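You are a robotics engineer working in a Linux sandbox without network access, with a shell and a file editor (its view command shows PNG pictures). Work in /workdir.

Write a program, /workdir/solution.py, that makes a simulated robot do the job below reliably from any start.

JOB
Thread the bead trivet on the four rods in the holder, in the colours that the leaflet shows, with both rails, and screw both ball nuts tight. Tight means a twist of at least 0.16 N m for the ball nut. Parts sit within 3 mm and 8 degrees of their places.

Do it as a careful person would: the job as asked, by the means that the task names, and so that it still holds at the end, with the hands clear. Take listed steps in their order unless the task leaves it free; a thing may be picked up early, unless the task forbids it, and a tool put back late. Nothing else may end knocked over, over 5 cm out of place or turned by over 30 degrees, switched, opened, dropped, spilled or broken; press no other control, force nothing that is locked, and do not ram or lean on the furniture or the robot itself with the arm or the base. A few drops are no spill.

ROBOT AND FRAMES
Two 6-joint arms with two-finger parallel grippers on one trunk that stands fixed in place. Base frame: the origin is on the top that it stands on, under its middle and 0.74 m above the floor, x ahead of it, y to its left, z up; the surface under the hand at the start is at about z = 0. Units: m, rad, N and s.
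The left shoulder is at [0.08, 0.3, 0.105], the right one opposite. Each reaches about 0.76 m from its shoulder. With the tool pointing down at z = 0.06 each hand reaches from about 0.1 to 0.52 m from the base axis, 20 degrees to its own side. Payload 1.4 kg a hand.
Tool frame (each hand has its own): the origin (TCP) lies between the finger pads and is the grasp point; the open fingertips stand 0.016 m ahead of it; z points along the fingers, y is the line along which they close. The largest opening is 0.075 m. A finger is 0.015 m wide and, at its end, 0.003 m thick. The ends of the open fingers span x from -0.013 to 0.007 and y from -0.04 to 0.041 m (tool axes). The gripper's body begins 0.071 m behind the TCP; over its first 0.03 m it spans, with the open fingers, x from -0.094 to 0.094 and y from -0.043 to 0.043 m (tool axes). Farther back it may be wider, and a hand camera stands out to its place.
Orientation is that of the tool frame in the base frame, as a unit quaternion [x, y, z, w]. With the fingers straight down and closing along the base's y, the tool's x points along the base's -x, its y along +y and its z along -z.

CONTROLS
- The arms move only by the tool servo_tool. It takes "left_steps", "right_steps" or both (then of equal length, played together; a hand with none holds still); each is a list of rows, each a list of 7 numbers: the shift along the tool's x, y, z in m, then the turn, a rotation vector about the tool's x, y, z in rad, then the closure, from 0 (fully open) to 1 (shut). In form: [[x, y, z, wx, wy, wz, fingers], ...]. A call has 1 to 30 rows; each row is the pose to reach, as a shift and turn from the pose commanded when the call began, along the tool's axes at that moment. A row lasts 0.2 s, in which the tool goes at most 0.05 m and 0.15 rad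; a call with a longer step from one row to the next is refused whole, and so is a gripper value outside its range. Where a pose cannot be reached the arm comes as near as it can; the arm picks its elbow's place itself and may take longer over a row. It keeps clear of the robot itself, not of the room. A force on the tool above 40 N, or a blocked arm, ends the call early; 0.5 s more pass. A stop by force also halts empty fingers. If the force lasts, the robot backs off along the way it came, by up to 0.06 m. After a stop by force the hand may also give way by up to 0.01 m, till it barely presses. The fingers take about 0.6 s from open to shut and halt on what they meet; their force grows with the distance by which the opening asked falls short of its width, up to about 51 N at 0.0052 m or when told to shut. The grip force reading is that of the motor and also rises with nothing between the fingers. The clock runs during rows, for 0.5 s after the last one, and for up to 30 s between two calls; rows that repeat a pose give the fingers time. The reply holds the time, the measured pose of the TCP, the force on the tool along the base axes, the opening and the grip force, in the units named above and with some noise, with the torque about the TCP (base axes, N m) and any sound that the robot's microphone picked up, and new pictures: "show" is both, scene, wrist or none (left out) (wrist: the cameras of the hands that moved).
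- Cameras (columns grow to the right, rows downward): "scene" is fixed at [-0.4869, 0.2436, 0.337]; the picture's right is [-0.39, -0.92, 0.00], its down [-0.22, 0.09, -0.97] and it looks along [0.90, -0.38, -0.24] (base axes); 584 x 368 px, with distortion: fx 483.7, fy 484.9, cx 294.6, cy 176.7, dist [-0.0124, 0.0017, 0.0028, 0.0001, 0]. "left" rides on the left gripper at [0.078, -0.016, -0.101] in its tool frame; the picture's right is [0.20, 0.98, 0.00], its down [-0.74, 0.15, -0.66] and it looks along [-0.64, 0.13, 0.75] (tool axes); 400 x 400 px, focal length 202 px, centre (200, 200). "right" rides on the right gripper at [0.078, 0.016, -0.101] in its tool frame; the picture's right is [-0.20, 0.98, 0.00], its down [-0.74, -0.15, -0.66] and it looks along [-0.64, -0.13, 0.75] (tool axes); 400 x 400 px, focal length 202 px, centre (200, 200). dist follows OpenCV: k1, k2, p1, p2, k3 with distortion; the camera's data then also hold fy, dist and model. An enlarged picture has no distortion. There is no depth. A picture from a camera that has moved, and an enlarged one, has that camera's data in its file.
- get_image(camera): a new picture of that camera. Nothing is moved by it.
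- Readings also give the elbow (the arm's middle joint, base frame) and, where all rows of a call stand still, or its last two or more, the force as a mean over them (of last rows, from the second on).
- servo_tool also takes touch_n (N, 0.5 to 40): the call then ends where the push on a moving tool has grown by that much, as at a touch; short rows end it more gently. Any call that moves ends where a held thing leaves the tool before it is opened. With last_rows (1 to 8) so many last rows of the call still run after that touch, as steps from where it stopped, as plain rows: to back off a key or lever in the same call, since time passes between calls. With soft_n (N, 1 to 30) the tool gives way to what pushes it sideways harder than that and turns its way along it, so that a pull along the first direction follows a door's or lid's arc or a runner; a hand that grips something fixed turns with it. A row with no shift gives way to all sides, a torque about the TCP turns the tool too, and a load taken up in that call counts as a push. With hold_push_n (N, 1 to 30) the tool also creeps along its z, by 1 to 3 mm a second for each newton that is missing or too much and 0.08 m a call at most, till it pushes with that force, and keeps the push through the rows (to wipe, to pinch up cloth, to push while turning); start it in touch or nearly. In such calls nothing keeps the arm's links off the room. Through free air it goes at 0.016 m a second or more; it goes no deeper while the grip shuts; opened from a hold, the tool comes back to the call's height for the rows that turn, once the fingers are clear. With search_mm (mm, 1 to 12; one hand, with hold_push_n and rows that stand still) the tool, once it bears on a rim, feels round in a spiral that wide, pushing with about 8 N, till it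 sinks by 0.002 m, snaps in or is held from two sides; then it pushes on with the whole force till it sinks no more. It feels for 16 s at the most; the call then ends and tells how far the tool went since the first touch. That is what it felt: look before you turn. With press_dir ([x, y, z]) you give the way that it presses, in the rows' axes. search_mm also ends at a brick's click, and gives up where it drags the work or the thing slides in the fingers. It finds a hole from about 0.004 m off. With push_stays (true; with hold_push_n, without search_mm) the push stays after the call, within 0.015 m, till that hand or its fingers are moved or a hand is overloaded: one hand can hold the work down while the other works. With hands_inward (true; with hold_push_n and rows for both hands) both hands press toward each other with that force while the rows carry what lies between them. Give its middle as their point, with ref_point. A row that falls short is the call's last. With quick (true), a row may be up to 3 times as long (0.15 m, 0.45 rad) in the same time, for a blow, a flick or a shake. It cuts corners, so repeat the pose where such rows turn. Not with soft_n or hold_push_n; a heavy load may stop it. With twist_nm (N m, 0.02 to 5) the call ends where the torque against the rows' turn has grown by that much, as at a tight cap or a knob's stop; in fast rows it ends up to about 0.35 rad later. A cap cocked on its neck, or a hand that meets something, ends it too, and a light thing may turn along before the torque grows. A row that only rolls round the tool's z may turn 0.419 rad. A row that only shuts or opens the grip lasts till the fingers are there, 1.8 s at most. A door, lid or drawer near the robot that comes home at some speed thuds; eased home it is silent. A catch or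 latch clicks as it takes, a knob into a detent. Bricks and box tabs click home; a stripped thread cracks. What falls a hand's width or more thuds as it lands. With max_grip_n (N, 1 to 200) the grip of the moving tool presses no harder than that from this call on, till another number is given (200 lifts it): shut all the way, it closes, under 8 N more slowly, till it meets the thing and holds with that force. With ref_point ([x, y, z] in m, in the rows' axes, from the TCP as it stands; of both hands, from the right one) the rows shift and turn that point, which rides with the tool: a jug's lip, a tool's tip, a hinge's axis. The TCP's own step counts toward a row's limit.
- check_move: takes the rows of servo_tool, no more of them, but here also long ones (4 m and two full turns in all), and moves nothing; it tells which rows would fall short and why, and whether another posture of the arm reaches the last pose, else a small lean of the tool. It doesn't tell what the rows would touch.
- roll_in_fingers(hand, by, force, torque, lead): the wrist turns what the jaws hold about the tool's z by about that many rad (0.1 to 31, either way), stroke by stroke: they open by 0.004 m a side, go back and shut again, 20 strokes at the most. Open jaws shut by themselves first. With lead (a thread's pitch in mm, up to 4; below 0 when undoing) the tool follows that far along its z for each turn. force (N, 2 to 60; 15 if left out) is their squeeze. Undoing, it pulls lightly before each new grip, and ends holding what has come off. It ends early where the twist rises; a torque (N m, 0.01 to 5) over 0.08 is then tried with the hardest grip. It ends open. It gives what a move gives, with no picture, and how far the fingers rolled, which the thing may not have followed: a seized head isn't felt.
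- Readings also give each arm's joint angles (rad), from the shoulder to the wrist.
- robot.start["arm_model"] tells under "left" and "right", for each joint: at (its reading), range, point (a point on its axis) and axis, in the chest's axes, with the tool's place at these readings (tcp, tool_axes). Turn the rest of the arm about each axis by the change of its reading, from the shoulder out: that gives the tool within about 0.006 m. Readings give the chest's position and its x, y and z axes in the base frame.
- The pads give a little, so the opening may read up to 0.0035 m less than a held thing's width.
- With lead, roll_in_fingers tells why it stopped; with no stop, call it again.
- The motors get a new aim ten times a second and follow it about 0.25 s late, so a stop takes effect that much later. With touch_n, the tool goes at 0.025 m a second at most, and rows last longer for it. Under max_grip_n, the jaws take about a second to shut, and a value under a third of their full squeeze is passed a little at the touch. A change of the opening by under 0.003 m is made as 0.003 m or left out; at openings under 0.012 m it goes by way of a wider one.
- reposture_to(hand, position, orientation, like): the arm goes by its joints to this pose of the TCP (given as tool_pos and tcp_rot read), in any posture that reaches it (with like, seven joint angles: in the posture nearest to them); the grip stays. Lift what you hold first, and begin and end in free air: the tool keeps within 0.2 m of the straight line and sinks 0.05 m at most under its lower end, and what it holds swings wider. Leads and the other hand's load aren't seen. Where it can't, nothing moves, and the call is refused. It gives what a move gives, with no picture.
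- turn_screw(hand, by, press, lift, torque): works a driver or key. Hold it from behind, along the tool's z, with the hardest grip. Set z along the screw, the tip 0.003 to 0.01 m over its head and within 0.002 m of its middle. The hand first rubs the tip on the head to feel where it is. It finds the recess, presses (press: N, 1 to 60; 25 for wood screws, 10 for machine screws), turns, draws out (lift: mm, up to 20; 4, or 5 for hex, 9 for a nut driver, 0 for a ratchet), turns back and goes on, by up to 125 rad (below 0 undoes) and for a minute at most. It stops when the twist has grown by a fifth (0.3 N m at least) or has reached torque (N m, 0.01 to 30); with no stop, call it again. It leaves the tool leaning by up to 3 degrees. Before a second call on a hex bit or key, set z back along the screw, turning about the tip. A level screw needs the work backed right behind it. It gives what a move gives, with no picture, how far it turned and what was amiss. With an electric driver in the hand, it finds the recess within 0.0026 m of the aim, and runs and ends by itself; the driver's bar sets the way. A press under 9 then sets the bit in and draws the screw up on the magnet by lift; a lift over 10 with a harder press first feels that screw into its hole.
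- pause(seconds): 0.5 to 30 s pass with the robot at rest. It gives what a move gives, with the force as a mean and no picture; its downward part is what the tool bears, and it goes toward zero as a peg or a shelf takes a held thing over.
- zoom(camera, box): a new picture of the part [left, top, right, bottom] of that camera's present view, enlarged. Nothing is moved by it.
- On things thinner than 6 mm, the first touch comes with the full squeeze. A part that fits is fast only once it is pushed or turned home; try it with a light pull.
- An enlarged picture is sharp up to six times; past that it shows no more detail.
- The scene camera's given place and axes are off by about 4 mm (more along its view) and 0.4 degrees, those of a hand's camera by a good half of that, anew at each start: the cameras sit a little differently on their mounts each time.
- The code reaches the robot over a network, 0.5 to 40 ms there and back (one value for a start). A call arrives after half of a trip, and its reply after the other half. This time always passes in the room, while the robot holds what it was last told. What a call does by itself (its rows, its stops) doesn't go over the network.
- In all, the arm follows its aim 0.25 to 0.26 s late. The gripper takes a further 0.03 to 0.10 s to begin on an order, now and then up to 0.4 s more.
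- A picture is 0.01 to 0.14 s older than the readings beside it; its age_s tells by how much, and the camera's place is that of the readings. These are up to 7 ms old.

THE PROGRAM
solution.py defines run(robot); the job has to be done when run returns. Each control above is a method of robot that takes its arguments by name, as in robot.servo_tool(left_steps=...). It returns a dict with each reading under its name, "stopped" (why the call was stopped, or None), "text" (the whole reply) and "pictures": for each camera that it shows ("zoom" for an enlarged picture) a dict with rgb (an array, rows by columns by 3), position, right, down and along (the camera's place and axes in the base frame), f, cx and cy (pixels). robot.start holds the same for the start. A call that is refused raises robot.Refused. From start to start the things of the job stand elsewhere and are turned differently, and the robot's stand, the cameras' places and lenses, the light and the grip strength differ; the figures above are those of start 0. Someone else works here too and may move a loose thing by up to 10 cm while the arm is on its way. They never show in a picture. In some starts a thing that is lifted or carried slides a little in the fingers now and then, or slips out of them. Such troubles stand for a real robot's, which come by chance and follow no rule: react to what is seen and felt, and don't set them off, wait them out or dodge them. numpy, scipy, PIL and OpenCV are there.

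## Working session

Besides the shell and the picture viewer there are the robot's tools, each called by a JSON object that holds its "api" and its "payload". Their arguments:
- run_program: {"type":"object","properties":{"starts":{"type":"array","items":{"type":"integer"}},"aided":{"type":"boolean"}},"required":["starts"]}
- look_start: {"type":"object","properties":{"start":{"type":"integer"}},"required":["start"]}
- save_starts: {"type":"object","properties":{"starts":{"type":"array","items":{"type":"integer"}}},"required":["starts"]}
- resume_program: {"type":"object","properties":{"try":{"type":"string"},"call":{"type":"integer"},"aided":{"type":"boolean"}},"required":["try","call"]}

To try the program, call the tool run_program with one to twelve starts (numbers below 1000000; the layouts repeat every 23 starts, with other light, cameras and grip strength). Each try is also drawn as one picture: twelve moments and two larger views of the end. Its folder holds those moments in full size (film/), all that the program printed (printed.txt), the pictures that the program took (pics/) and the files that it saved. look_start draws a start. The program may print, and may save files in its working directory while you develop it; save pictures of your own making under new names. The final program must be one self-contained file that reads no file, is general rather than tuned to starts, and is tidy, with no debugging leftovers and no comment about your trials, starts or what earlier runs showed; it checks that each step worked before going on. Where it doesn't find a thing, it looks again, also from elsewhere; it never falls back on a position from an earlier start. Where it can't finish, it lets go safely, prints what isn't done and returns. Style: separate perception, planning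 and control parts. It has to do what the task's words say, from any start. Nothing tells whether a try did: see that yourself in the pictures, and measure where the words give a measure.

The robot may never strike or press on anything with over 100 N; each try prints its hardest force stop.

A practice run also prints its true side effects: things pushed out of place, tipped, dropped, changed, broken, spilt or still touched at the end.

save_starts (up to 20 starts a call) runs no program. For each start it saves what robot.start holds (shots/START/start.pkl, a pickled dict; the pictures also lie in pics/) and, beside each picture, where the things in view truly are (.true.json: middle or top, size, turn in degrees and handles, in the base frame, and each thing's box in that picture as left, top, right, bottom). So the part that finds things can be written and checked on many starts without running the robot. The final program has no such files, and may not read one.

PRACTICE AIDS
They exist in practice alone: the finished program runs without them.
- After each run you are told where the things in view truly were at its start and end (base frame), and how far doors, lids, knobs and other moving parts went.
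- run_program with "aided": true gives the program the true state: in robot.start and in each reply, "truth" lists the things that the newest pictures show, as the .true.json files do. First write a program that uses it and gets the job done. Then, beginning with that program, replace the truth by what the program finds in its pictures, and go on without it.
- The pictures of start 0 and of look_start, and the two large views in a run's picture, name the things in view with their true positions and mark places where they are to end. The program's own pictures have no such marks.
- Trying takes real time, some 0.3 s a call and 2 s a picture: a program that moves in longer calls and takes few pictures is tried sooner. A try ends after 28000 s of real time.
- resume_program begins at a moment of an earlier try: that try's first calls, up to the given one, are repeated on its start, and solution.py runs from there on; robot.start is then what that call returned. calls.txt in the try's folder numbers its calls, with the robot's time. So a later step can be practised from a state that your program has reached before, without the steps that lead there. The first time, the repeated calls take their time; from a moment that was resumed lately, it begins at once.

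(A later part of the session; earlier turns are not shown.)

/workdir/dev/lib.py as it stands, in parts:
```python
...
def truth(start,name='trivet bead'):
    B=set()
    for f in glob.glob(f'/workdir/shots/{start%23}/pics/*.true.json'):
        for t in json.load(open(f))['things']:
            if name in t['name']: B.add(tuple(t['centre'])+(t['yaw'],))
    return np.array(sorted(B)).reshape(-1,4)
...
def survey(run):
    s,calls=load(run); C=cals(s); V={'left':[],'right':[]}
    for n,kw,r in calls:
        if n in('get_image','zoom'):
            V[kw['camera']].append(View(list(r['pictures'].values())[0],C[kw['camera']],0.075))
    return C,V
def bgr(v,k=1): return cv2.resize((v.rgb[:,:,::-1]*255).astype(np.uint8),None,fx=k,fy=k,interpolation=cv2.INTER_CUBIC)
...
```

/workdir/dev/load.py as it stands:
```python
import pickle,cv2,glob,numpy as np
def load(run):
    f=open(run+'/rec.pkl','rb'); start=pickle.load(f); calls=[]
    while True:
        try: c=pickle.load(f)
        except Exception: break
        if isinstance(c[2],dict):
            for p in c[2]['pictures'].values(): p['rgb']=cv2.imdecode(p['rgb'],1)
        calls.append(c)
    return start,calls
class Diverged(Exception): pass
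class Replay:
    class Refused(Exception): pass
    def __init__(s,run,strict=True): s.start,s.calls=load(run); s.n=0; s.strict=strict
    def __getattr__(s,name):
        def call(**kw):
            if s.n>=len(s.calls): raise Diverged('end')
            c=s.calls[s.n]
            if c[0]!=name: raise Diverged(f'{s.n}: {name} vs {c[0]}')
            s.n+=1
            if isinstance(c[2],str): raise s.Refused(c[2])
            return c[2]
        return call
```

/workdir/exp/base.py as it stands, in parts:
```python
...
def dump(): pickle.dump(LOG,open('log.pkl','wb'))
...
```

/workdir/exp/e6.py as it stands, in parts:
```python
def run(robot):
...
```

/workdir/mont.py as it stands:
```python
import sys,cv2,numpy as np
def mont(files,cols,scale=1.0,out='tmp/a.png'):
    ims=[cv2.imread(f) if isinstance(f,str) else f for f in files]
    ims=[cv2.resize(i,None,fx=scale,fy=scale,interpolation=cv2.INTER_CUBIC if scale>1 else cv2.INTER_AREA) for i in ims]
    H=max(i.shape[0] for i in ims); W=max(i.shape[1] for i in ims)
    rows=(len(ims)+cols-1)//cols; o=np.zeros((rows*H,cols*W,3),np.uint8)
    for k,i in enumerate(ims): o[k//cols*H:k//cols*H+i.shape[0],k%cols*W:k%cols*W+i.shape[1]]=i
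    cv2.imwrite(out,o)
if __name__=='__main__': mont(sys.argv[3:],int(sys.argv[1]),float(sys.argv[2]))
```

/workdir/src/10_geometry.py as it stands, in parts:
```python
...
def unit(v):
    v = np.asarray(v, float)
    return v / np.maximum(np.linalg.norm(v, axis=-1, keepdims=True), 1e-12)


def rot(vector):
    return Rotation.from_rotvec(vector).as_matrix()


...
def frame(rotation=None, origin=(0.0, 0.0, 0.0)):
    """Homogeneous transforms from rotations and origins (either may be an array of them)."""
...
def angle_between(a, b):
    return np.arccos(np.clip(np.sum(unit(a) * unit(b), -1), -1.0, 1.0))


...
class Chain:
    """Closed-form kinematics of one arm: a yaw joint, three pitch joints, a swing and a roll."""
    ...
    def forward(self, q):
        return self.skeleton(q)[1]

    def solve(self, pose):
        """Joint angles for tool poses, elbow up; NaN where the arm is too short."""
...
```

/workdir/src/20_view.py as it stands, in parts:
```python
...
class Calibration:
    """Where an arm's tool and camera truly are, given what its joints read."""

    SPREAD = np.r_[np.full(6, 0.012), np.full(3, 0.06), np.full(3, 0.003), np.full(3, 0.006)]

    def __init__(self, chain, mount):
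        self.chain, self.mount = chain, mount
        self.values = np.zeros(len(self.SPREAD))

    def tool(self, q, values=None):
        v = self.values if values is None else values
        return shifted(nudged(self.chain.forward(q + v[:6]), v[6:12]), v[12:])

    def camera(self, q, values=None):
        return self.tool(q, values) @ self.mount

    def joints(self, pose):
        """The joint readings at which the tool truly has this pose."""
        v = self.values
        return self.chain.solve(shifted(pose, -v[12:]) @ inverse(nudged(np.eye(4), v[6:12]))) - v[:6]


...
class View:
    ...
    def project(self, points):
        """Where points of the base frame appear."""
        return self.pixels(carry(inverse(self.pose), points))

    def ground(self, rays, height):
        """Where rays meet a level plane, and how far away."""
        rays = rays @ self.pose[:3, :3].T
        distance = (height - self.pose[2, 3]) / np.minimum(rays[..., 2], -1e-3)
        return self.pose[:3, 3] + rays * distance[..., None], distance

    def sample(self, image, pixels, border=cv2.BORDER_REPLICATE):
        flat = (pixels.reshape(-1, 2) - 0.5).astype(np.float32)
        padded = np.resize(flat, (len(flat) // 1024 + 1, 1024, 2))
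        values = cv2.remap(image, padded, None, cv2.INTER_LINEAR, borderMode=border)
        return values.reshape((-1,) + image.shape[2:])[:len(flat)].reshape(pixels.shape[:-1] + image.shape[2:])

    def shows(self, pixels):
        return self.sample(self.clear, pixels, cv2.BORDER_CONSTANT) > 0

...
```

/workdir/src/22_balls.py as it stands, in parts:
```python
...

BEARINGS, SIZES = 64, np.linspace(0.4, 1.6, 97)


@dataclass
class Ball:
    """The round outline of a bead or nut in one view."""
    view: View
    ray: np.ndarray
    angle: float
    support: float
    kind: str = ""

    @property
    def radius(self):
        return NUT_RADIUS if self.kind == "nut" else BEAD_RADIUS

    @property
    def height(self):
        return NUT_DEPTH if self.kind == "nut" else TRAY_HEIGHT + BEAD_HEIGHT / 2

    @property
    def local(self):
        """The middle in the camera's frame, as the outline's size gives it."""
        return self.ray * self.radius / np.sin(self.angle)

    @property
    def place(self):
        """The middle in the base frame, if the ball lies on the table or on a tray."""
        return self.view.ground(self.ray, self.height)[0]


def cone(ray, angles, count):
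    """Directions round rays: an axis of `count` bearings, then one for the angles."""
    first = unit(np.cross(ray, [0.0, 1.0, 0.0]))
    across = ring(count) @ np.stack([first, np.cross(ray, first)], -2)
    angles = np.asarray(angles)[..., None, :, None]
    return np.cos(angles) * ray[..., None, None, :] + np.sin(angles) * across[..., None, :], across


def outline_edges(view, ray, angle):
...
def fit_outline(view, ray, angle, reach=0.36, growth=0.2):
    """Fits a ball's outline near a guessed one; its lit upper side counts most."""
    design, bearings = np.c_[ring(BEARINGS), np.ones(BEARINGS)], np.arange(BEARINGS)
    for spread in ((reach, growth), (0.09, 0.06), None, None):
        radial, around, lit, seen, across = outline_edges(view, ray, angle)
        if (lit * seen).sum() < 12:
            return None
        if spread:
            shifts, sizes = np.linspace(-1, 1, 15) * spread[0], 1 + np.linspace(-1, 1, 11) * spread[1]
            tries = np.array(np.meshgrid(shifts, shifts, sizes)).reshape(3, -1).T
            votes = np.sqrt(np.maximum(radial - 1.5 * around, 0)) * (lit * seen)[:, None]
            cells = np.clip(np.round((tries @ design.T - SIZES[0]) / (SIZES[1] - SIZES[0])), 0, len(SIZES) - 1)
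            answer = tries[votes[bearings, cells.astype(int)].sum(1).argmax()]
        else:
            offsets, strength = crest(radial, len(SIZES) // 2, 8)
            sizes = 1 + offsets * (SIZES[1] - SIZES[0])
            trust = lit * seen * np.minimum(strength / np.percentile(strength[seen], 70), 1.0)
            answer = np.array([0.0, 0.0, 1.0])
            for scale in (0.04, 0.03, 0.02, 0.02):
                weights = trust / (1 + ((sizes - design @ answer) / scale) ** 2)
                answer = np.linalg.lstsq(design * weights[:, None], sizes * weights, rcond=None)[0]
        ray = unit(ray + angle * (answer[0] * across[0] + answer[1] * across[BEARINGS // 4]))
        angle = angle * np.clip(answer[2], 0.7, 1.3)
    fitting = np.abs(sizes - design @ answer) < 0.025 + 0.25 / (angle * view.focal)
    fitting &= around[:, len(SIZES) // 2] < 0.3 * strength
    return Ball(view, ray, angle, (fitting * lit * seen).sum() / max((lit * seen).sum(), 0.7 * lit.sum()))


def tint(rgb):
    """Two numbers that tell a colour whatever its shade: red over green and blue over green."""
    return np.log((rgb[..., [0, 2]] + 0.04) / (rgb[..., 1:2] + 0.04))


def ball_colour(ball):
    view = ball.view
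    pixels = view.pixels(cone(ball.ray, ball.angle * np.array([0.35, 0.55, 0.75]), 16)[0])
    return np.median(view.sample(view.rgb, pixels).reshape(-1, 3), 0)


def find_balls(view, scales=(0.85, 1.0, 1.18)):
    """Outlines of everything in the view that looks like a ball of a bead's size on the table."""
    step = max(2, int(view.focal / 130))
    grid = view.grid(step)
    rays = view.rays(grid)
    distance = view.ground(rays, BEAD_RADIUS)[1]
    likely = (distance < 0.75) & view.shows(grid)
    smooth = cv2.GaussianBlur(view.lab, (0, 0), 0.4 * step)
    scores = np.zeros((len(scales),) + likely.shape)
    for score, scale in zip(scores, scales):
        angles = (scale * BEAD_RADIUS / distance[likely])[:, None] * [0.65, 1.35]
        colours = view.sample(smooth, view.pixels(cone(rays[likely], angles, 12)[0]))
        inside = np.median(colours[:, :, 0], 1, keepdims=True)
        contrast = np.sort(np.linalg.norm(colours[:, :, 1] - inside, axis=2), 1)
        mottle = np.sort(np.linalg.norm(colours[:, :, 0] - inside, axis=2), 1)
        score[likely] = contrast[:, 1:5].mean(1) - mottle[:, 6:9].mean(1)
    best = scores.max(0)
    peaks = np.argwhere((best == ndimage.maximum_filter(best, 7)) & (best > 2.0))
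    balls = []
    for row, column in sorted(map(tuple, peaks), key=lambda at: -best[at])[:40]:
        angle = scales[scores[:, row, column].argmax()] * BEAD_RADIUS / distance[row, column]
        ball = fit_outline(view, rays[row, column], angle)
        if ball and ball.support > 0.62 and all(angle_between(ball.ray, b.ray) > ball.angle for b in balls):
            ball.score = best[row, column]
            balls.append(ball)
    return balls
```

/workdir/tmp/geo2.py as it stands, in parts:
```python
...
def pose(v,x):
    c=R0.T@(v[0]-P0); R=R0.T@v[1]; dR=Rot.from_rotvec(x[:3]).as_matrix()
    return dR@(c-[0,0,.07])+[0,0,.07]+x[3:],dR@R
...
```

View /workdir/tmp/a.png

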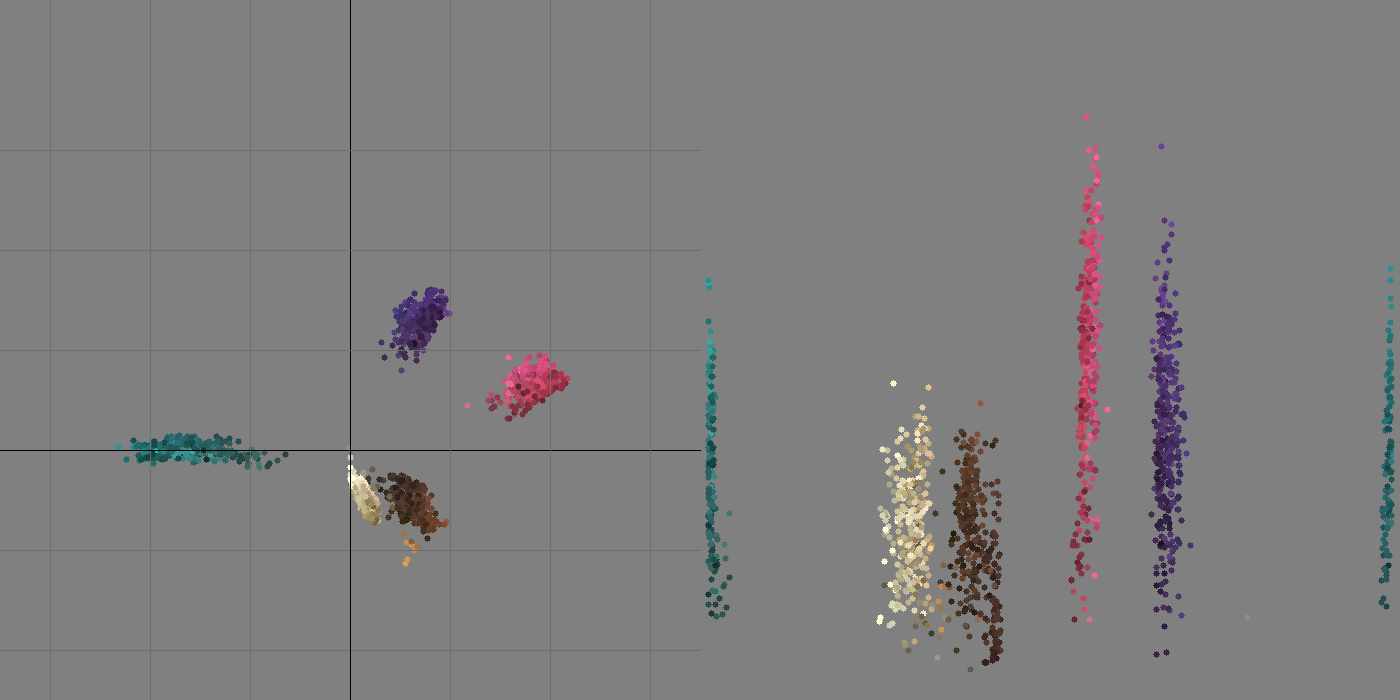

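```bash
cd /workdir && export PYTHONPATH=$PYTHONPATH:/workdir && python3 - <<'E'
s=open('src/22_balls.py').read()
a=s.index('def ball_colour'); b=s.index('def find_balls')
s=s[:a]+'''def name_colour(rgb):
    """The kind of part that has this colour, or "" if none has."""
    look = np.r_[tint(rgb), 0.3 * np.log(rgb[1] + 0.04)]
    gaps = {kind: np.linalg.norm((look - usual) / spread) for kind, (usual, spread) in LOOKS.items()}
    kind = min(gaps, key=gaps.get)
    return kind if gaps[kind] < 4.5 and kind != "rail" else ""


def ball_colour(view, ray, angle):
    pixels = view.pixels(cone(ray, angle * np.array([0.35, 0.55, 0.75]), 16)[0]).reshape(-1, 2)
    seen = view.shows(pixels)
    return np.median(view.sample(view.rgb, pixels[seen] if seen.sum() > 8 else pixels), 0)


'''+s[b:]
s=s.replace('''BEARINGS, SIZES = 64, np.linspace(0.4, 1.6, 97)
''','''BEARINGS, SIZES = 64, np.linspace(0.4, 1.6, 97)
LOOKS = {"pink": ([0.88, 0.32, -0.35], [0.11, 0.08, 0.12]), "purple": ([0.35, 0.63, -0.47], [0.09, 0.11, 0.12]),
         "teal": ([-0.75, 0.0, -0.25], [0.16, 0.06, 0.12]), "cream": ([0.07, -0.22, -0.06], [0.05, 0.07, 0.06]),
         "nut": ([0.31, -0.26, -0.42], [0.08, 0.07, 0.08]), "rail": ([0.3, -0.52, -0.17], [0.06, 0.08, 0.08])}
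''')
s=s.replace('''    return Ball(view, ray, angle, (fitting * lit * seen).sum() / max((lit * seen).sum(), 0.7 * lit.sum()))''','''    support = (fitting * lit * seen).sum() / max((lit * seen).sum(), 0.7 * lit.sum())
    return Ball(view, ray, angle, support, name_colour(ball_colour(view, ray, angle)))''')
s=s.replace('''        ball = fit_outline(view, rays[row, column], angle)
        if ball and ball.support > 0.62 and all(angle_between(ball.ray, b.ray) > ball.angle for b in balls):
            ball.score = best[row, column]
            balls.append(ball)''','''        ray = rays[row, column]
        if name_colour(ball_colour(view, ray, angle)) and all(angle_between(ray, b.ray) > angle for b in balls):
            ball = fit_outline(view, ray, angle)
            if ball and ball.kind and ball.support > 0.62:
                balls.append(ball)''')
s=s.replace('''    kind: str = ""
''','''    kind: str
''')
s=s.replace('''        return self.view.ground(self.ray, self.height)[0]
''','''        return self.view.ground(self.ray, self.height)[0]

    @property
    def distance(self):
        return self.view.ground(self.ray, self.height)[1]

    @property
    def excess(self):
        """How much larger the outline is than that of such a ball lying there, as a share."""
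        return np.sin(self.angle) * self.distance / self.radius - 1
''')
s=s.replace("@dataclass\nclass Ball","@dataclass(eq=False)\nclass Ball")
open('src/22_balls.py','w').write(s)
E
cat > src/24_calibrate.py <<'E'


# ---------------------------------------------------------------- self-calibration on the beads

def group(balls, gap):
    """Sorts sightings into one list for each ball, the nearest sighting first."""
    groups = []
    for ball in sorted(balls, key=lambda b: b.distance):
        fitting = [g for g in groups if g[0].kind == ball.kind and all(b.view is not ball.view for b in g)]
        gaps = [np.linalg.norm(g[0].place - ball.place) for g in fitting]
        if gaps and min(gaps) < gap:
            fitting[int(np.argmin(gaps))].append(ball)
        else:
            groups.append([ball])
    return groups


def rough_turn(calibration, beads):
    """The turn of the tool under which sightings from different postures coincide best."""
    tools = calibration.chain.forward(np.array([b.view.joints for b in beads]))
    rays = np.array([b.ray for b in beads]) @ calibration.mount[:3, :3].T
    ranges = np.array([np.linalg.norm(b.local) for b in beads])
    kinds = np.array([b.kind for b in beads])
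    apart = np.linalg.norm(tools[:, None, :3, 3] - tools[None, :, :3, 3], axis=2) > 0.02
    first, second = np.nonzero(np.triu(apart & (kinds[:, None] == kinds)))
    steps = np.radians(np.arange(-7.5, 7.6, 1.25))
    turns = np.array(np.meshgrid(steps, steps, steps)).reshape(3, -1).T
    axes = tools[None, :, :3, :3] @ rot(turns)[:, None]
    origins = tools[:, :3, 3] + axes @ calibration.mount[:3, 3]
    directions = (axes @ rays[:, :, None])[..., 0]
    distances = (beads[0].height - origins[..., 2]) / np.minimum(directions[..., 2], -1e-3)
    places = origins + directions * distances[..., None]
    sized = 1 / (1 + ((distances / ranges - 1) / 0.06) ** 2)
    gaps = np.linalg.norm(places[:, first] - places[:, second], axis=2) / (ranges[first] + ranges[second])
    score = (np.exp(-0.5 * (gaps / 0.015) ** 2) * sized[:, first] * sized[:, second]).sum(1) + sized.sum(1)
    return turns[score.argmax()]


def adjust(calibrations, tracks):
    """Refines the calibrations together with the places of the beads; returns the misfit in rad."""
    sightings = [(ball, k) for k, track in enumerate(tracks) for ball in track]
    views = list({id(ball.view): ball.view for ball, _ in sightings}.values())
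    view_of = np.array([views.index(ball.view) for ball, _ in sightings])
    track_of = np.array([k for _, k in sightings])
    rays, angles = np.array([b.ray for b, _ in sightings]), np.array([b.angle for b, _ in sightings])
    places, joints = np.array([track[0].place for track in tracks]), np.array([v.joints for v in views])
    owner = np.array([calibrations.index(v.calibration) for v in views])
    count = len(calibrations) * len(Calibration.SPREAD)

    def misfit(x):
        values = x[:count].reshape(len(calibrations), -1) * Calibration.SPREAD
        cameras = np.array([c.camera(joints, v) for c, v in zip(calibrations, values)])
        cameras = cameras[owner, np.arange(len(views))][view_of]
        beads = places + np.c_[x[count:].reshape(-1, 2) * 0.01, np.zeros(len(places))]
        local = np.einsum("nji,nj->ni", cameras[:, :3, :3], beads[track_of] - cameras[:, :3, 3])
        size = np.sin(angles) * np.linalg.norm(local, axis=1) / BEAD_RADIUS - 1
        errors = np.r_[(unit(local) - rays).ravel() / 0.003, (size + 0.01) / 0.05]
        return np.r_[errors / (1 + errors ** 2 / 4) ** 0.25, x[:count]]

    start = np.r_[np.ravel([c.values / c.SPREAD for c in calibrations]), np.zeros(2 * len(tracks))]
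    answer = least_squares(misfit, start, max_nfev=12)
    for calibration, values in zip(calibrations, answer.x[:count].reshape(len(calibrations), -1)):
        calibration.values = values * calibration.SPREAD
    return 0.003 * np.median(np.linalg.norm(answer.fun[:rays.size].reshape(-1, 3), axis=1))


def calibrate(calibrations, balls):
    """Finds how both arms err from beads seen in several postures; returns the misfit in rad."""
    def tracks(sightings, gap):
        for ball in sightings:
            ball.view.pose = ball.view.calibration.camera(ball.view.joints)
        usable = [b for b in sightings if abs(b.excess) < 0.15 and b.distance < 0.65]
        return [track for track in group(usable, gap) if len(track) > 1]

    beads = [b for b in balls if b.kind in COLOURS]
    for calibration in calibrations:
        own = [b for b in beads if b.view.calibration is calibration]
        if len(own) < 8:
            return np.inf
        calibration.values = np.r_[np.zeros(6), rough_turn(calibration, own), np.zeros(6)]
        found = tracks(own, 0.022)
        if len(found) < 3:
            return np.inf
        adjust([calibration], found)
    adjust(calibrations, tracks(beads, 0.027))
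    return adjust(calibrations, tracks(beads, 0.015))
E
cat > tmp/t3.py <<'E'
from dev.lib import *
from multiprocessing import Pool
cv2.setNumThreads(1)
def job(run):
  C,V=survey(run); t=time.time(); views=V['left']+V['right']
  B=[b for v in views for b in find_balls(v)]; t1=time.time()
  e=calibrate(list(C.values()),B)
  for v in views: v.pose=v.calibration.camera(v.joints)
  G=group([b for b in B if abs(b.excess)<0.15],0.02); T=truth(int(run.split('start')[1]))[:,:3]
  P=np.array([g[0].place for g in G if g[0].kind!='nut']); d=T[:,None]-P[None]; j=np.linalg.norm(d,axis=2).argmin(1); err=-d[np.arange(len(T)),j][:,:2]*1e3
  pickle.dump({k:c.values for k,c in C.items()},open(run+'/cal.pkl','wb'))
  return ' '.join(map(str,[run[-7:],len(B),'t %.0f %.0f'%(t1-t,time.time()-t1),'e %.1f'%(e*1e3),[sum(g[0].kind==k for g in G) for k in COLOURS+('nut',)],'err',err.mean(0).round(1),err.std(0).round(1),'rot',np.degrees(C['left'].values[6:9]).round(1),np.degrees(C['right'].values[6:9]).round(1),'exc %.3f'%np.median([b.excess for b in B])]))
if __name__=='__main__': print('\n'.join(Pool(2).map(job,SURVEYS)))
E
time OMP_NUM_THREADS=1 python3 tmp/t3.py
```

```text
_start0 116 t 9 1 e 1.2 [7, 7, 5, 8, 4] err [-6.3 -8.4] [2.4 4.9] rot [ 0.4  2.1 -1. ] [ 0.4  2.8 -2.1] exc -0.010
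_start2 173 t 9 1 e 1.6 [7, 7, 6, 8, 6] err [-1.4 -4.5] [16.5  5.3] rot [-0.6  2.4 -3.8] [ 0.5 -1.8  2.5] exc -0.013
_start4 128 t 9 0 e 1.3 [5, 4, 6, 6, 2] err [ 4.7 -1.7] [1.7 4.9] rot [ 1.9 -3.1  3. ] [-0.7  1.1  3.3] exc -0.017
_start7 131 t 9 1 e 1.3 [8, 8, 7, 7, 4] err [14.6 -2. ] [3.5 6. ] rot [-0.9 -4.2 -5. ] [-0.5  0.8  0.6] exc -0.010
_start8 126 t 9 0 e 1.5 [4, 4, 4, 4, 2] err [ 6.  -1.3] [4.9 3.7] rot [0.9 0.2 1. ] [-0.5 -0.1  0.4] exc -0.010
_start9 147 t 9 1 e 1.3 [4, 4, 4, 4, 2] err [-2.6 -5.6] [1.7 3.7] rot [-0.4  1.8 -3.7] [ 0.9  0.3 -1.1] exc -0.010
start11 138 t 9 0 e 1.6 [4, 4, 4, 4, 3] err [-1.   4.5] [1.6 2.1] rot [0.3 0.4 1.5] [-2.3  0.6 -1. ] exc -0.010
start12 128 t 9 0 e 1.7 [4, 4, 5, 4, 3] err [-6.2  3.6] [1.4 2.6] rot [0.5 0.  2.9] [-1.6 -0.5  0.7] exc -0.023
start15 131 t 9 0 e 1.6 [4, 4, 4, 5, 3] err [2.4 6.7] [1.3 5. ] rot [-1.3  0.1 -1. ] [ 0.3 -1.2  3.2] exc -0.019
start16 135 t 9 1 e 1.8 [4, 4, 4, 4, 2] err [13.9  6.2] [3.  1.2] rot [ 1.1 -0.6 -1.4] [-0.4 -4.3 -1.5] exc -0.030
start18 162 t 8 1 e 1.0 [4, 4, 4, 4, 5] err [-4.6  1.7] [3.1 9.9] rot [-1.5  2.3  1.7] [-0.1  1.1 -1.1] exc -0.010
start19 158 t 9 1 e 1.1 [8, 7, 5, 7, 4] err [ 6.4 -3.5] [2.7 2.2] rot [-0.1 -0.2 -2. ] [-0.3 -0.1 -0.3] exc -0.007
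real	0m58.132s
user	1m53.436s
sys	0m1.340s
```

```bash
cd /workdir && export PYTHONPATH=$PYTHONPATH:/workdir && python3 - <<'E'
s=open('src/24_calibrate.py').read()
a=s.index('def calibrate')
s=s[:a]+'''def common_shift(first, second):
    """The shift that lays most beads of the second list on beads of their colour in the first."""
    shifts = np.array([a.place - b.place for a in first for b in second if a.kind == b.kind] + [np.zeros(3)])
    shifts = shifts[np.linalg.norm(shifts, axis=1) < 0.06]
    votes = np.exp(-0.5 * (np.linalg.norm(shifts[:, None] - shifts, axis=2) / 0.01) ** 2)
    best = votes[votes.sum(1).argmax()]
    return best @ shifts / best.sum()


def calibrate(calibrations, balls):
    """Finds how both arms err from beads seen in several postures; returns the misfit in rad."""
    def tracks(sightings, gap, least=2):
        for ball in sightings:
            ball.view.pose = ball.view.calibration.camera(ball.view.joints)
        usable = [b for b in sightings if abs(b.excess) < 0.15 and b.distance < 0.65]
        return [track for track in group(usable, gap) if len(track) >= least]

    beads, maps = [b for b in balls if b.kind in COLOURS], []
    for calibration in calibrations:
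        own = [b for b in beads if b.view.calibration is calibration]
        if len(own) < 8:
            return np.inf
        calibration.values = np.r_[np.zeros(6), rough_turn(calibration, own), np.zeros(6)]
        found = tracks(own, 0.022)
        if len(found) < 3:
            return np.inf
        adjust([calibration], found)
        maps.append([track[0] for track in tracks(own, 0.022, 1)])
    shift = common_shift(*maps)
    calibrations[0].values[12:] -= shift / 2
    calibrations[1].values[12:] += shift / 2
    adjust(calibrations, tracks(beads, 0.022))
    return adjust(calibrations, tracks(beads, 0.018))
'''
open('src/24_calibrate.py','w').write(s)
s=open('src/20_view.py').read()
s=s.replace("np.r_[np.full(6, 0.012), np.full(3, 0.06)","np.r_[0.02, np.full(5, 0.012), np.full(3, 0.06)")
open('src/20_view.py','w').write(s)
E
sed -i "s/'exc %.3f'%np.median(\[b.excess for b in B\])/*[np.r_[np.degrees(c.values[:6]),c.values[12:]*1e3].round(1) for c in C.values()]/; s/'rot',np.degrees(C\['left'\].values\[6:9\]).round(1),np.degrees(C\['right'\].values\[6:9\]).round(1),//; s/'t %.0f %.0f'%(t1-t,time.time()-t1),//" tmp/t3.py; OMP_NUM_THREADS=1 python3 tmp/t3.py
```

```text
_start0 116 e 1.3 [4, 4, 4, 5, 2] err [-10.6  -6.8] [3.2 9.1] [ 1.2 -0.4  0.   0.8  0.3 -0.  -2.  14.3  2. ] [  0.5  -0.1   0.5   1.4  -0.1  -0.1   2.  -14.3   5.2]
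_start2 173 e 1.8 [4, 4, 4, 5, 4] err [11.5  5.3] [9.2 9. ] [-0.8 -0.4  0.3  1.4  0.7  0.   8.2 11.8  2.2] [  2.3   0.7  -1.1  -1.9   0.6  -0.1  -8.2 -11.8  11.8]
_start4 128 e 1.2 [5, 4, 6, 6, 2] err [ 3.9 -3. ] [1.2 5.6] [ 1.1  0.4 -0.3 -1.   0.  -0.1 -2.8  8.5 -2.1] [-0.  -0.2 -0.2  0.1 -0.3  0.2  2.8 -8.5  0.1]
_start7 131 e 1.3 [6, 5, 7, 4, 3] err [ 6.  -4.8] [10.   9.7] [ 1.6 -0.  -0.7 -1.3  0.3  0.1 -4.1 13.7  2. ] [ -0.    0.2  -0.   -0.4  -0.2   0.1   4.1 -13.7  10.4]
_start8 126 e 1.4 [4, 4, 4, 4, 2] err [ 6.3 -0.1] [5.4 2.9] [ 0.2 -0.3 -0.2  0.5  0.1 -0.1  2.2  8.4 -1.5] [ 1.   0.2 -0.6 -0.2  0.4 -0.1 -2.2 -8.4  1.2]
_start9 147 e 1.4 [4, 4, 4, 4, 2] err [-2.3 -4.8] [2.4 3.3] [ 0.7 -0.2 -0.2  1.1  0.3  0.1  1.7  5.3 -1.9] [ 1.3  0.7  0.  -0.1  1.4 -0.4 -1.7 -5.3  3.2]
start11 138 e 1.6 [4, 4, 4, 4, 3] err [-0.6  3.8] [1.9 1.8] [ 0.5  0.  -0.3  0.2 -0.1 -0.  -0.9  5.5  2.8] [ 0.1 -0.5  0.1  1.1  0.1 -0.1  0.9 -5.5 -0.3]
start12 128 e 1.6 [4, 4, 5, 4, 3] err [-6.5  3.9] [1.5 2.5] [ 1.4 -0.7  0.1  0.8  1.6 -0.5 -0.4 10.1 -2.1] [  1.2   0.2  -0.1   0.1  -0.6   0.1   0.4 -10.1  -0.6]
start15 131 e 1.6 [4, 4, 4, 5, 3] err [2.4 6.3] [1.5 4.7] [ 0.5  0.2  0.2  0.1  0.6 -0.1  0.9  4.9  5. ] [ 0.9 -0.   0.  -0.6 -0.   0.2 -0.9 -4.9  2.7]
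start16 135 e 1.9 [4, 4, 4, 4, 2] err [15.5  9.2] [4.4 2.7] [-0.   0.1  0.1 -0.5  0.1  0.   4.4  4.4 -1.4] [ 1.7  1.1 -1.1 -1.5 -0.5  0.1 -4.4 -4.4  3.4]
start18 162 e 1.0 [4, 4, 4, 4, 5] err [-4.7  1.7] [ 3.2 10. ] [ 0.8  0.6  0.5  1.2  1.6 -0.5  0.1  8.4  8.7] [ 0.8  0.  -0.   0.3  0.3 -0.1 -0.1 -8.4  4.9]
start19 158 e 1.2 [4, 4, 4, 5, 2] err [ 5.5 -3.2] [ 2.  11.2] [ 0.1  0.7 -0.1 -0.  -0.2  0.1  0.8 12.2  5.8] [  0.4  -0.1  -0.5   0.4  -0.4   0.1  -0.8 -12.2   7. ]
```

```bash
cd /workdir && export PYTHONPATH=$PYTHONPATH:/workdir && cat > tmp/t4.py <<'E'
from dev.lib import *
from multiprocessing import Pool
cv2.setNumThreads(1)
def job(run):
  C,V=survey(run); cal=pickle.load(open(run+'/cal.pkl','rb')); T=truth(int(run.split('start')[1]))[:,:3]; out=[]
  for side,c in C.items():
    c.values=cal[side]
    for v in V[side]: v.pose=c.camera(v.joints)
    B=[b for v in V[side] for b in find_balls(v) if b.kind!='nut' and abs(b.excess)<.15]
    P=np.array([b.place for b in B]); d=(T[None]-P[:,None]).reshape(-1,3); d=d[np.linalg.norm(d,axis=1)<.04]
    sh=d[(np.linalg.norm(d[:,None]-d,axis=2)<.008).sum(1).argmax()]
    D=np.linalg.norm(T[None]-P[:,None]-sh,axis=2); ok=D.min(1)<.018
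    out.append((run,side,c,np.array([b.view.joints for b in B])[ok],np.array([b.ray for b in B])[ok],np.array([b.angle for b in B])[ok],T[D.argmin(1)][ok],np.array([b.view.focal for b in B])[ok]))
  return [o[:2]+(o[2].chain.__dict__,o[2].mount,o[2].values)+o[3:] for o in out]
if __name__=='__main__': pickle.dump(sum(Pool(2).map(job,SURVEYS),[]),open('tmp/obs.pkl','wb'))
E
OMP_NUM_THREADS=1 python3 tmp/t4.py; cat > tmp/t5.py <<'E'
from dev.lib import *
O=pickle.load(open('tmp/obs.pkl','rb'))
for name,ex in dict(plain=[1e-9,1e-9,1e-9],focal=[.02,1e-9,1e-9],dist=[.02,.02,1e-9]).items():
  X=[];R=[];E=[]
  for run,side,cd,mount,val,q,ray,ang,Y,foc in O:
    ch=Chain.__new__(Chain); ch.__dict__=cd; c=Calibration(ch,mount); sig=np.r_[c.SPREAD,ex]
    def f(z,full=False):
        x=z*sig; cam=c.camera(q,x[:15]); l=np.einsum('nji,nj->ni',cam[:,:3,:3],Y-cam[:,:3,3])
        r=ray/ray[:,2:]; r=r*np.c_[np.tile((1+x[15]+x[16]*(r[:,:2]**2).sum(1))[:,None],2),np.ones(len(r))]
        e=(unit(l)-unit(r)).ravel()/.003
        if full: return np.sin(ang)*np.linalg.norm(l,axis=1)
        return np.r_[e/(1+e*e/4)**.25,z]
    o=least_squares(f,np.r_[val,0,0,0]/sig); X.append(o.x*sig); R.append(np.median(np.linalg.norm(o.fun[:-18].reshape(-1,3),axis=1))*3); E.append([np.median(f(o.x,True)[foc<300]),np.median(f(o.x,True)[foc>300])])
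  X=np.array(X)*np.r_[[57.3]*9,[1e3]*6,[100]*3]
  print(name,np.mean(R).round(2),np.mean(E,0)*1e3)
  for k in(0,1): print(X[k::2].mean(0).round(1),X[k::2].std(0).round(1),sep='\n')
E
python3 tmp/t5.py
```

```text
plain 1.78 [12.0109 12.1427]
[ 0.8  0.2 -0.1  0.4  0.4 -0.1 -0.3  0.2 -0.8  1.   2.4 -1.6  4.6 -0.  -4.2  0.   0.   0. ]
[0.4 0.3 0.3 0.8 0.6 0.2 0.9 1.8 2.6 2.9 3.5 2.4 7.6 2.4 2.  0.  0.  0. ]
[ 0.5  0.3 -0.3  0.1  0.   0.  -0.  -0.4  0.3 -0.3  0.2 -1.1  0.4 -2.9 -1.3  0.   0.   0. ]
[ 0.4  0.5  0.5  0.9  0.6  0.2  1.   1.6  1.8  3.7  3.8  2.1 10.7  3.9  2.4  0.   0.   0. ]
focal 1.72 [12.0026 12.1368]
[ 0.8  0.2 -0.   0.4  0.4 -0.1 -0.3  0.2 -0.8  0.9  2.5 -1.5  4.6  0.  -4.   0.1  0.   0. ]
[0.4 0.2 0.4 0.6 0.6 0.2 0.8 1.7 2.6 2.3 3.6 1.4 7.4 2.4 1.9 1.1 0.  0. ]
[ 0.5  0.4 -0.3  0.   0.   0.  -0.  -0.4  0.4 -0.4  0.2 -0.9  0.5 -2.9 -1.4  0.1  0.   0. ]
[ 0.4  0.4  0.6  0.7  0.6  0.2  0.9  1.6  1.8  3.1  3.8  1.5 10.7  3.9  2.8  1.1  0.   0. ]
dist 1.7 [11.9864 12.1243]
[ 0.8  0.2 -0.   0.4  0.4 -0.1 -0.4  0.1 -0.8  0.9  2.4 -1.3  4.7 -0.  -4.2  0.2  0.1  0. ]
[0.4 0.2 0.4 0.6 0.6 0.2 0.8 1.6 2.6 2.2 3.4 1.4 7.5 2.4 1.9 1.2 0.6 0. ]
[ 0.6  0.4 -0.3 -0.  -0.   0.   0.1 -0.3  0.4 -0.6  0.3 -0.9  0.5 -3.  -1.8  0.2  0.1  0. ]
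[ 0.4  0.4  0.6  0.6  0.6  0.2  0.9  1.5  1.9  2.8  3.9  1.  10.8  4.   2.4  1.1  1.   0. ]
```

```bash
cd /workdir && export PYTHONPATH=$PYTHONPATH:/workdir && cat > tmp/t5.py <<'E'
from dev.lib import *
O=pickle.load(open('tmp/obs.pkl','rb'))
for name,ex in dict(plain=[1e-9]*5,back=[1e-9,.01,1e-9,1e-9,1e-9],mount=[1e-9,1e-9,1e-9,.02,.02],all=[.02,.01,1e-9,.02,.02]).items():
  X=[];R=[];E=[]
  for run,side,cd,mount,val,q,ray,ang,Y,foc in O:
    ch=Chain.__new__(Chain); ch.__dict__=cd; c=Calibration(ch,mount); sig=np.r_[c.SPREAD,ex]; sig[12:14]=.01
    tilt=np.degrees(np.arccos(-ch.forward(q)[:,2,2])); az=np.degrees(q[:,0])*(1 if side=='left' else -1)
    sg=np.where((tilt<15)&(az>0),1,-1)*(1 if side=='left' else -1)
    def f(z,full=False):
        x=z*sig; cam=c.camera(q+np.outer(sg*x[16],[1,0,0,0,0,0]),x[:15]); cam=frame(rot([x[18],x[19],0]),ch.foot)@frame(None,-ch.foot)@cam
        l=np.einsum('nji,nj->ni',cam[:,:3,:3],Y-cam[:,:3,3])
        r=ray*[1+x[15],1+x[15],1]
        e=(unit(l)-unit(r)).ravel()/.002
        if full: return np.sin(ang)*np.linalg.norm(l,axis=1)
        return np.r_[e/(1+e*e/4)**.25,z]
    o=least_squares(f,np.r_[val,0,0,0,0,0]/sig); X.append(o.x*sig); R.append(np.median(np.linalg.norm(o.fun[:-20].reshape(-1,3),axis=1))*2); E.append([np.median(f(o.x,True)[foc<300]),np.median(f(o.x,True)[foc>300])])
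  X=np.array(X)*np.r_[[57.3]*9,[1e3]*6,100,[57.3]*4]
  print(name,np.mean(R).round(2),np.mean(E,0)*1e3)
  for k in(0,1): print(X[k::2].mean(0).round(1),X[k::2].std(0).round(1),sep='\n')
E
python3 tmp/t5.py
```

```text
plain 1.65 [12.0031 12.134 ]
[ 0.9  0.3 -0.1  0.5  0.4 -0.1 -0.4 -0.  -0.9  1.   2.5 -2.1  4.9 -0.  -4.8  0.   0.   0.   0.  -0. ]
[0.5 0.3 0.3 0.9 0.6 0.2 0.8 1.6 2.6 3.3 3.6 2.7 8.  2.4 2.5 0.  0.  0.  0.  0. ]
[ 0.5  0.5 -0.3  0.1  0.   0.  -0.  -0.6  0.4 -0.3  0.3 -1.6  0.4 -2.9 -1.4 -0.   0.  -0.   0.   0. ]
[ 0.5  0.6  0.5  0.9  0.6  0.2  0.9  1.6  1.9  3.9  4.   2.4 10.9  4.   3.2  0.   0.   0.   0.   0. ]
back 1.49 [12.007  12.1394]
[ 0.2  0.2 -0.1  0.3  0.1 -0.  -0.8  0.3 -0.2  1.1  0.3 -1.6  4.7  0.2 -4.3  0.  -0.2 -0.  -0.   0. ]
[0.3 0.4 0.3 0.9 0.5 0.2 0.8 1.8 2.6 3.3 3.5 2.6 7.9 2.4 1.7 0.  0.1 0.  0.  0. ]
[ 0.7  0.5 -0.4  0.1  0.1  0.  -0.1 -0.4  0.5 -0.6 -0.2 -1.6  0.2 -3.  -1.8  0.  -0.1 -0.   0.  -0. ]
[ 0.4  0.6  0.5  0.9  0.6  0.2  0.9  1.6  1.8  4.   4.   2.5 11.   4.   3.1  0.   0.1  0.   0.   0. ]
mount 1.38 [12.0104 12.1474]
[ 0.6  0.2 -0.1  0.5  0.5 -0.1 -0.  -0.3 -0.8  1.2  3.  -2.3  4.2 -0.  -3.7  0.   0.  -0.   0.8 -0.6]
[0.4 0.5 0.3 0.9 0.6 0.2 0.9 1.7 2.6 3.2 3.5 2.6 8.2 2.5 1.9 0.  0.  0.  0.7 0.3]
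[ 0.2  0.8 -0.4  0.1  0.1 -0.  -0.4 -0.5  0.3 -0.6 -1.  -1.7 -0.9 -1.  -2.3 -0.  -0.  -0.  -0.4 -0.6]
[ 0.4  0.7  0.5  0.9  0.5  0.2  1.   1.6  1.8  3.8  3.5  2.5 10.4  2.7  2.8  0.   0.   0.   0.3  0.3]
all 1.21 [11.9913 12.1386]
[ 0.1  0.2 -0.1  0.3  0.2 -0.  -0.5  0.3 -0.2  1.   1.  -1.6  4.  -0.  -4.   0.1 -0.2 -0.   0.4 -0.7]
[0.3 0.3 0.3 0.6 0.5 0.2 1.  2.  2.6 2.6 3.4 1.6 8.1 2.4 2.3 0.9 0.1 0.  0.6 0.2]
[ 0.4  0.7 -0.4 -0.1  0.2 -0.1 -0.6 -0.2  0.4 -1.5 -1.8 -1.1 -1.2 -0.9 -3.1  0.4 -0.1 -0.  -0.4 -0.7]
[ 0.3  0.6  0.6  0.7  0.5  0.2  0.9  1.7  1.8  3.1  3.4  1.8 10.3  2.9  2.8  1.1  0.1  0.   0.3  0.3]
```

```bash
cd /workdir && export PYTHONPATH=$PYTHONPATH:/workdir && sed -i 's/(size + 0.01) \/ 0.05/(size + 0.03) \/ 0.05/' src/24_calibrate.py && sed -i 's/np.full(3, 0.003), np.full(3, 0.006)/np.full(3, 0.003), 0.008, 0.005, 0.004/' src/20_view.py && OMP_NUM_THREADS=1 python3 tmp/t3.py | cut -c1-75; cat >> dev/lib.py <<'E'
def calibrated(run):
    C,V=survey(run); cal=pickle.load(open(run+'/cal.pkl','rb'))
    for side,c in C.items():
        c.values=cal[side]
        for v in V[side]: v.pose=c.camera(v.joints)
    return C,V
E
cat > tmp/t.py <<'E'
from dev.lib import *
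C,V=calibrated('runs/010_start2')
mont([bgr(V['left'][6],2),bgr(V['right'][6],2)],2,1)
E
python3 tmp/t.py
```

```text
_start0 116 e 1.3 [4, 4, 4, 5, 2] err [-14.   -3.6] [1.4 4.8] [ 1.2 -0.3  0
_start2 173 e 1.8 [4, 4, 4, 5, 4] err [6.1 4.5] [6.7 4. ] [-0.3 -0.3  0.4  
_start4 128 e 1.3 [5, 4, 6, 6, 2] err [-0.1  0.2] [1.9 2.4] [ 0.9  0.6 -0.3
_start7 131 e 1.3 [6, 5, 7, 4, 2] err [ 6.9 -2.1] [1.9 5.5] [ 1.4  0.1 -0.7
_start8 126 e 1.3 [4, 4, 4, 4, 2] err [0.8 0.8] [2.1 1.4] [ 0.3 -0.1 -0.2  
_start9 147 e 1.4 [4, 4, 4, 4, 2] err [-6.  -3.3] [0.7 1. ] [ 0.8 -0.  -0.2
start11 138 e 1.6 [4, 4, 4, 4, 3] err [-4.6  1.2] [0.8 0.8] [ 0.5  0.2 -0.3
start12 128 e 1.6 [4, 4, 5, 4, 3] err [-10.1   4.3] [4.6 5. ] [ 1.4 -0.5  0
start15 131 e 1.5 [4, 4, 4, 5, 3] err [-2.1  2.4] [1.5 1.7] [ 0.6  0.3  0.2
start16 135 e 1.8 [4, 4, 4, 4, 2] err [ 9.2 11.1] [1.4 4.2] [ 0.2  0.2  0.2
start18 162 e 1.0 [4, 4, 4, 4, 5] err [-9.   3.2] [3.4 5.1] [ 0.8  0.7  0.5
start19 158 e 1.3 [4, 4, 4, 5, 2] err [ 1.4 -1.8] [1.9 5.9] [ 0.1  0.8 -0.1
```

View /workdir/tmp/a.png

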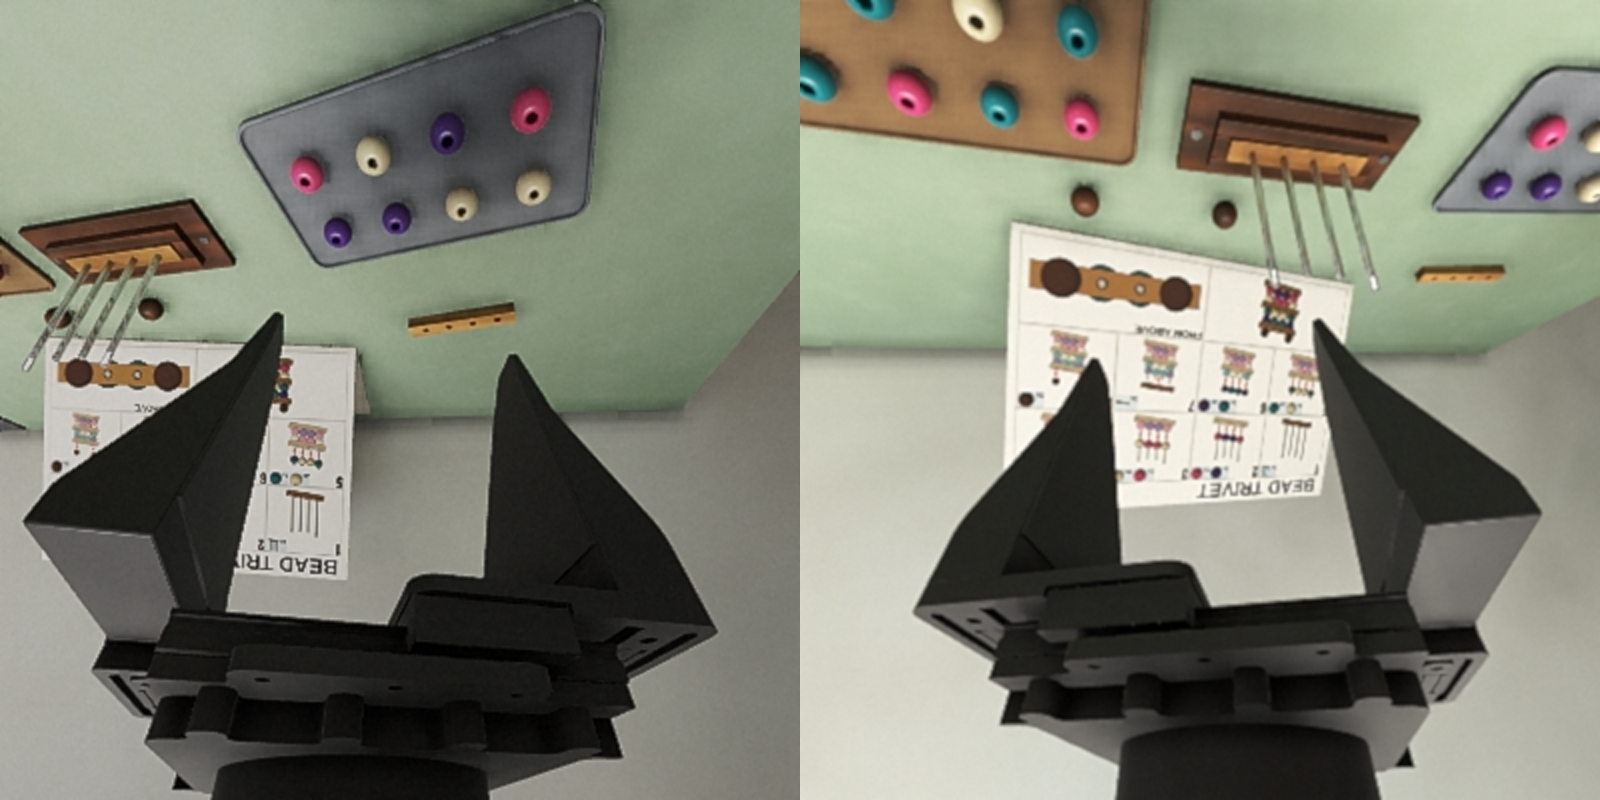

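```bash
cd /workdir && export PYTHONPATH=$PYTHONPATH:/workdir && cat > tmp/t.py <<'E'
from dev.lib import *
C,V=calibrated('runs/010_start2'); a,b=V['left'][6],V['right'][6]
def tri(u,w):
    A=0;B=0
    for v,p in((a,u),(b,w)):
        d=v.pose[:3,:3]@v.rays(np.array(p)/2); M=np.eye(3)-np.outer(d,d); A=A+M;B=B+M@v.pose[:3,3]
    return np.linalg.solve(A,B)
BL=tri((355,348),(552,283)); TL=tri((348,580),(521,495)); BR=tri((47,338),(213,223))
print(BL,TL,BR,np.linalg.norm(BL-BR),np.linalg.norm(TL-BL),a.ground(a.rays(np.array([368,414])/2),0)[0], b.ground(b.rays(np.array([[213,223],[552,283]])/2),0)[0])
ims=[]
for v in [V['right'][6],V['right'][8],V['right'][3],V['left'][3]]:
    u,w=np.meshgrid(np.linspace(-.05,1.05,770),np.linspace(1.05,-.05,550)); X=BL+u[...,None]*(BR-BL)+w[...,None]*(TL-BL)
    ims.append((v.sample(v.rgb,v.project(X))[...,::-1]*255).astype(np.uint8))
mont(ims,2,1)
E
python3 tmp/t.py
```

```text
[0.536  0.1037 0.0003] [0.6883 0.0842 0.2638] [ 0.4747 -0.3139  0.0037] 0.4221127807712383 0.30497083114013857 [0.7295 0.0719 0.    ] [[ 0.4771 -0.3146  0.    ]
 [ 0.531   0.1011  0.    ]]
```

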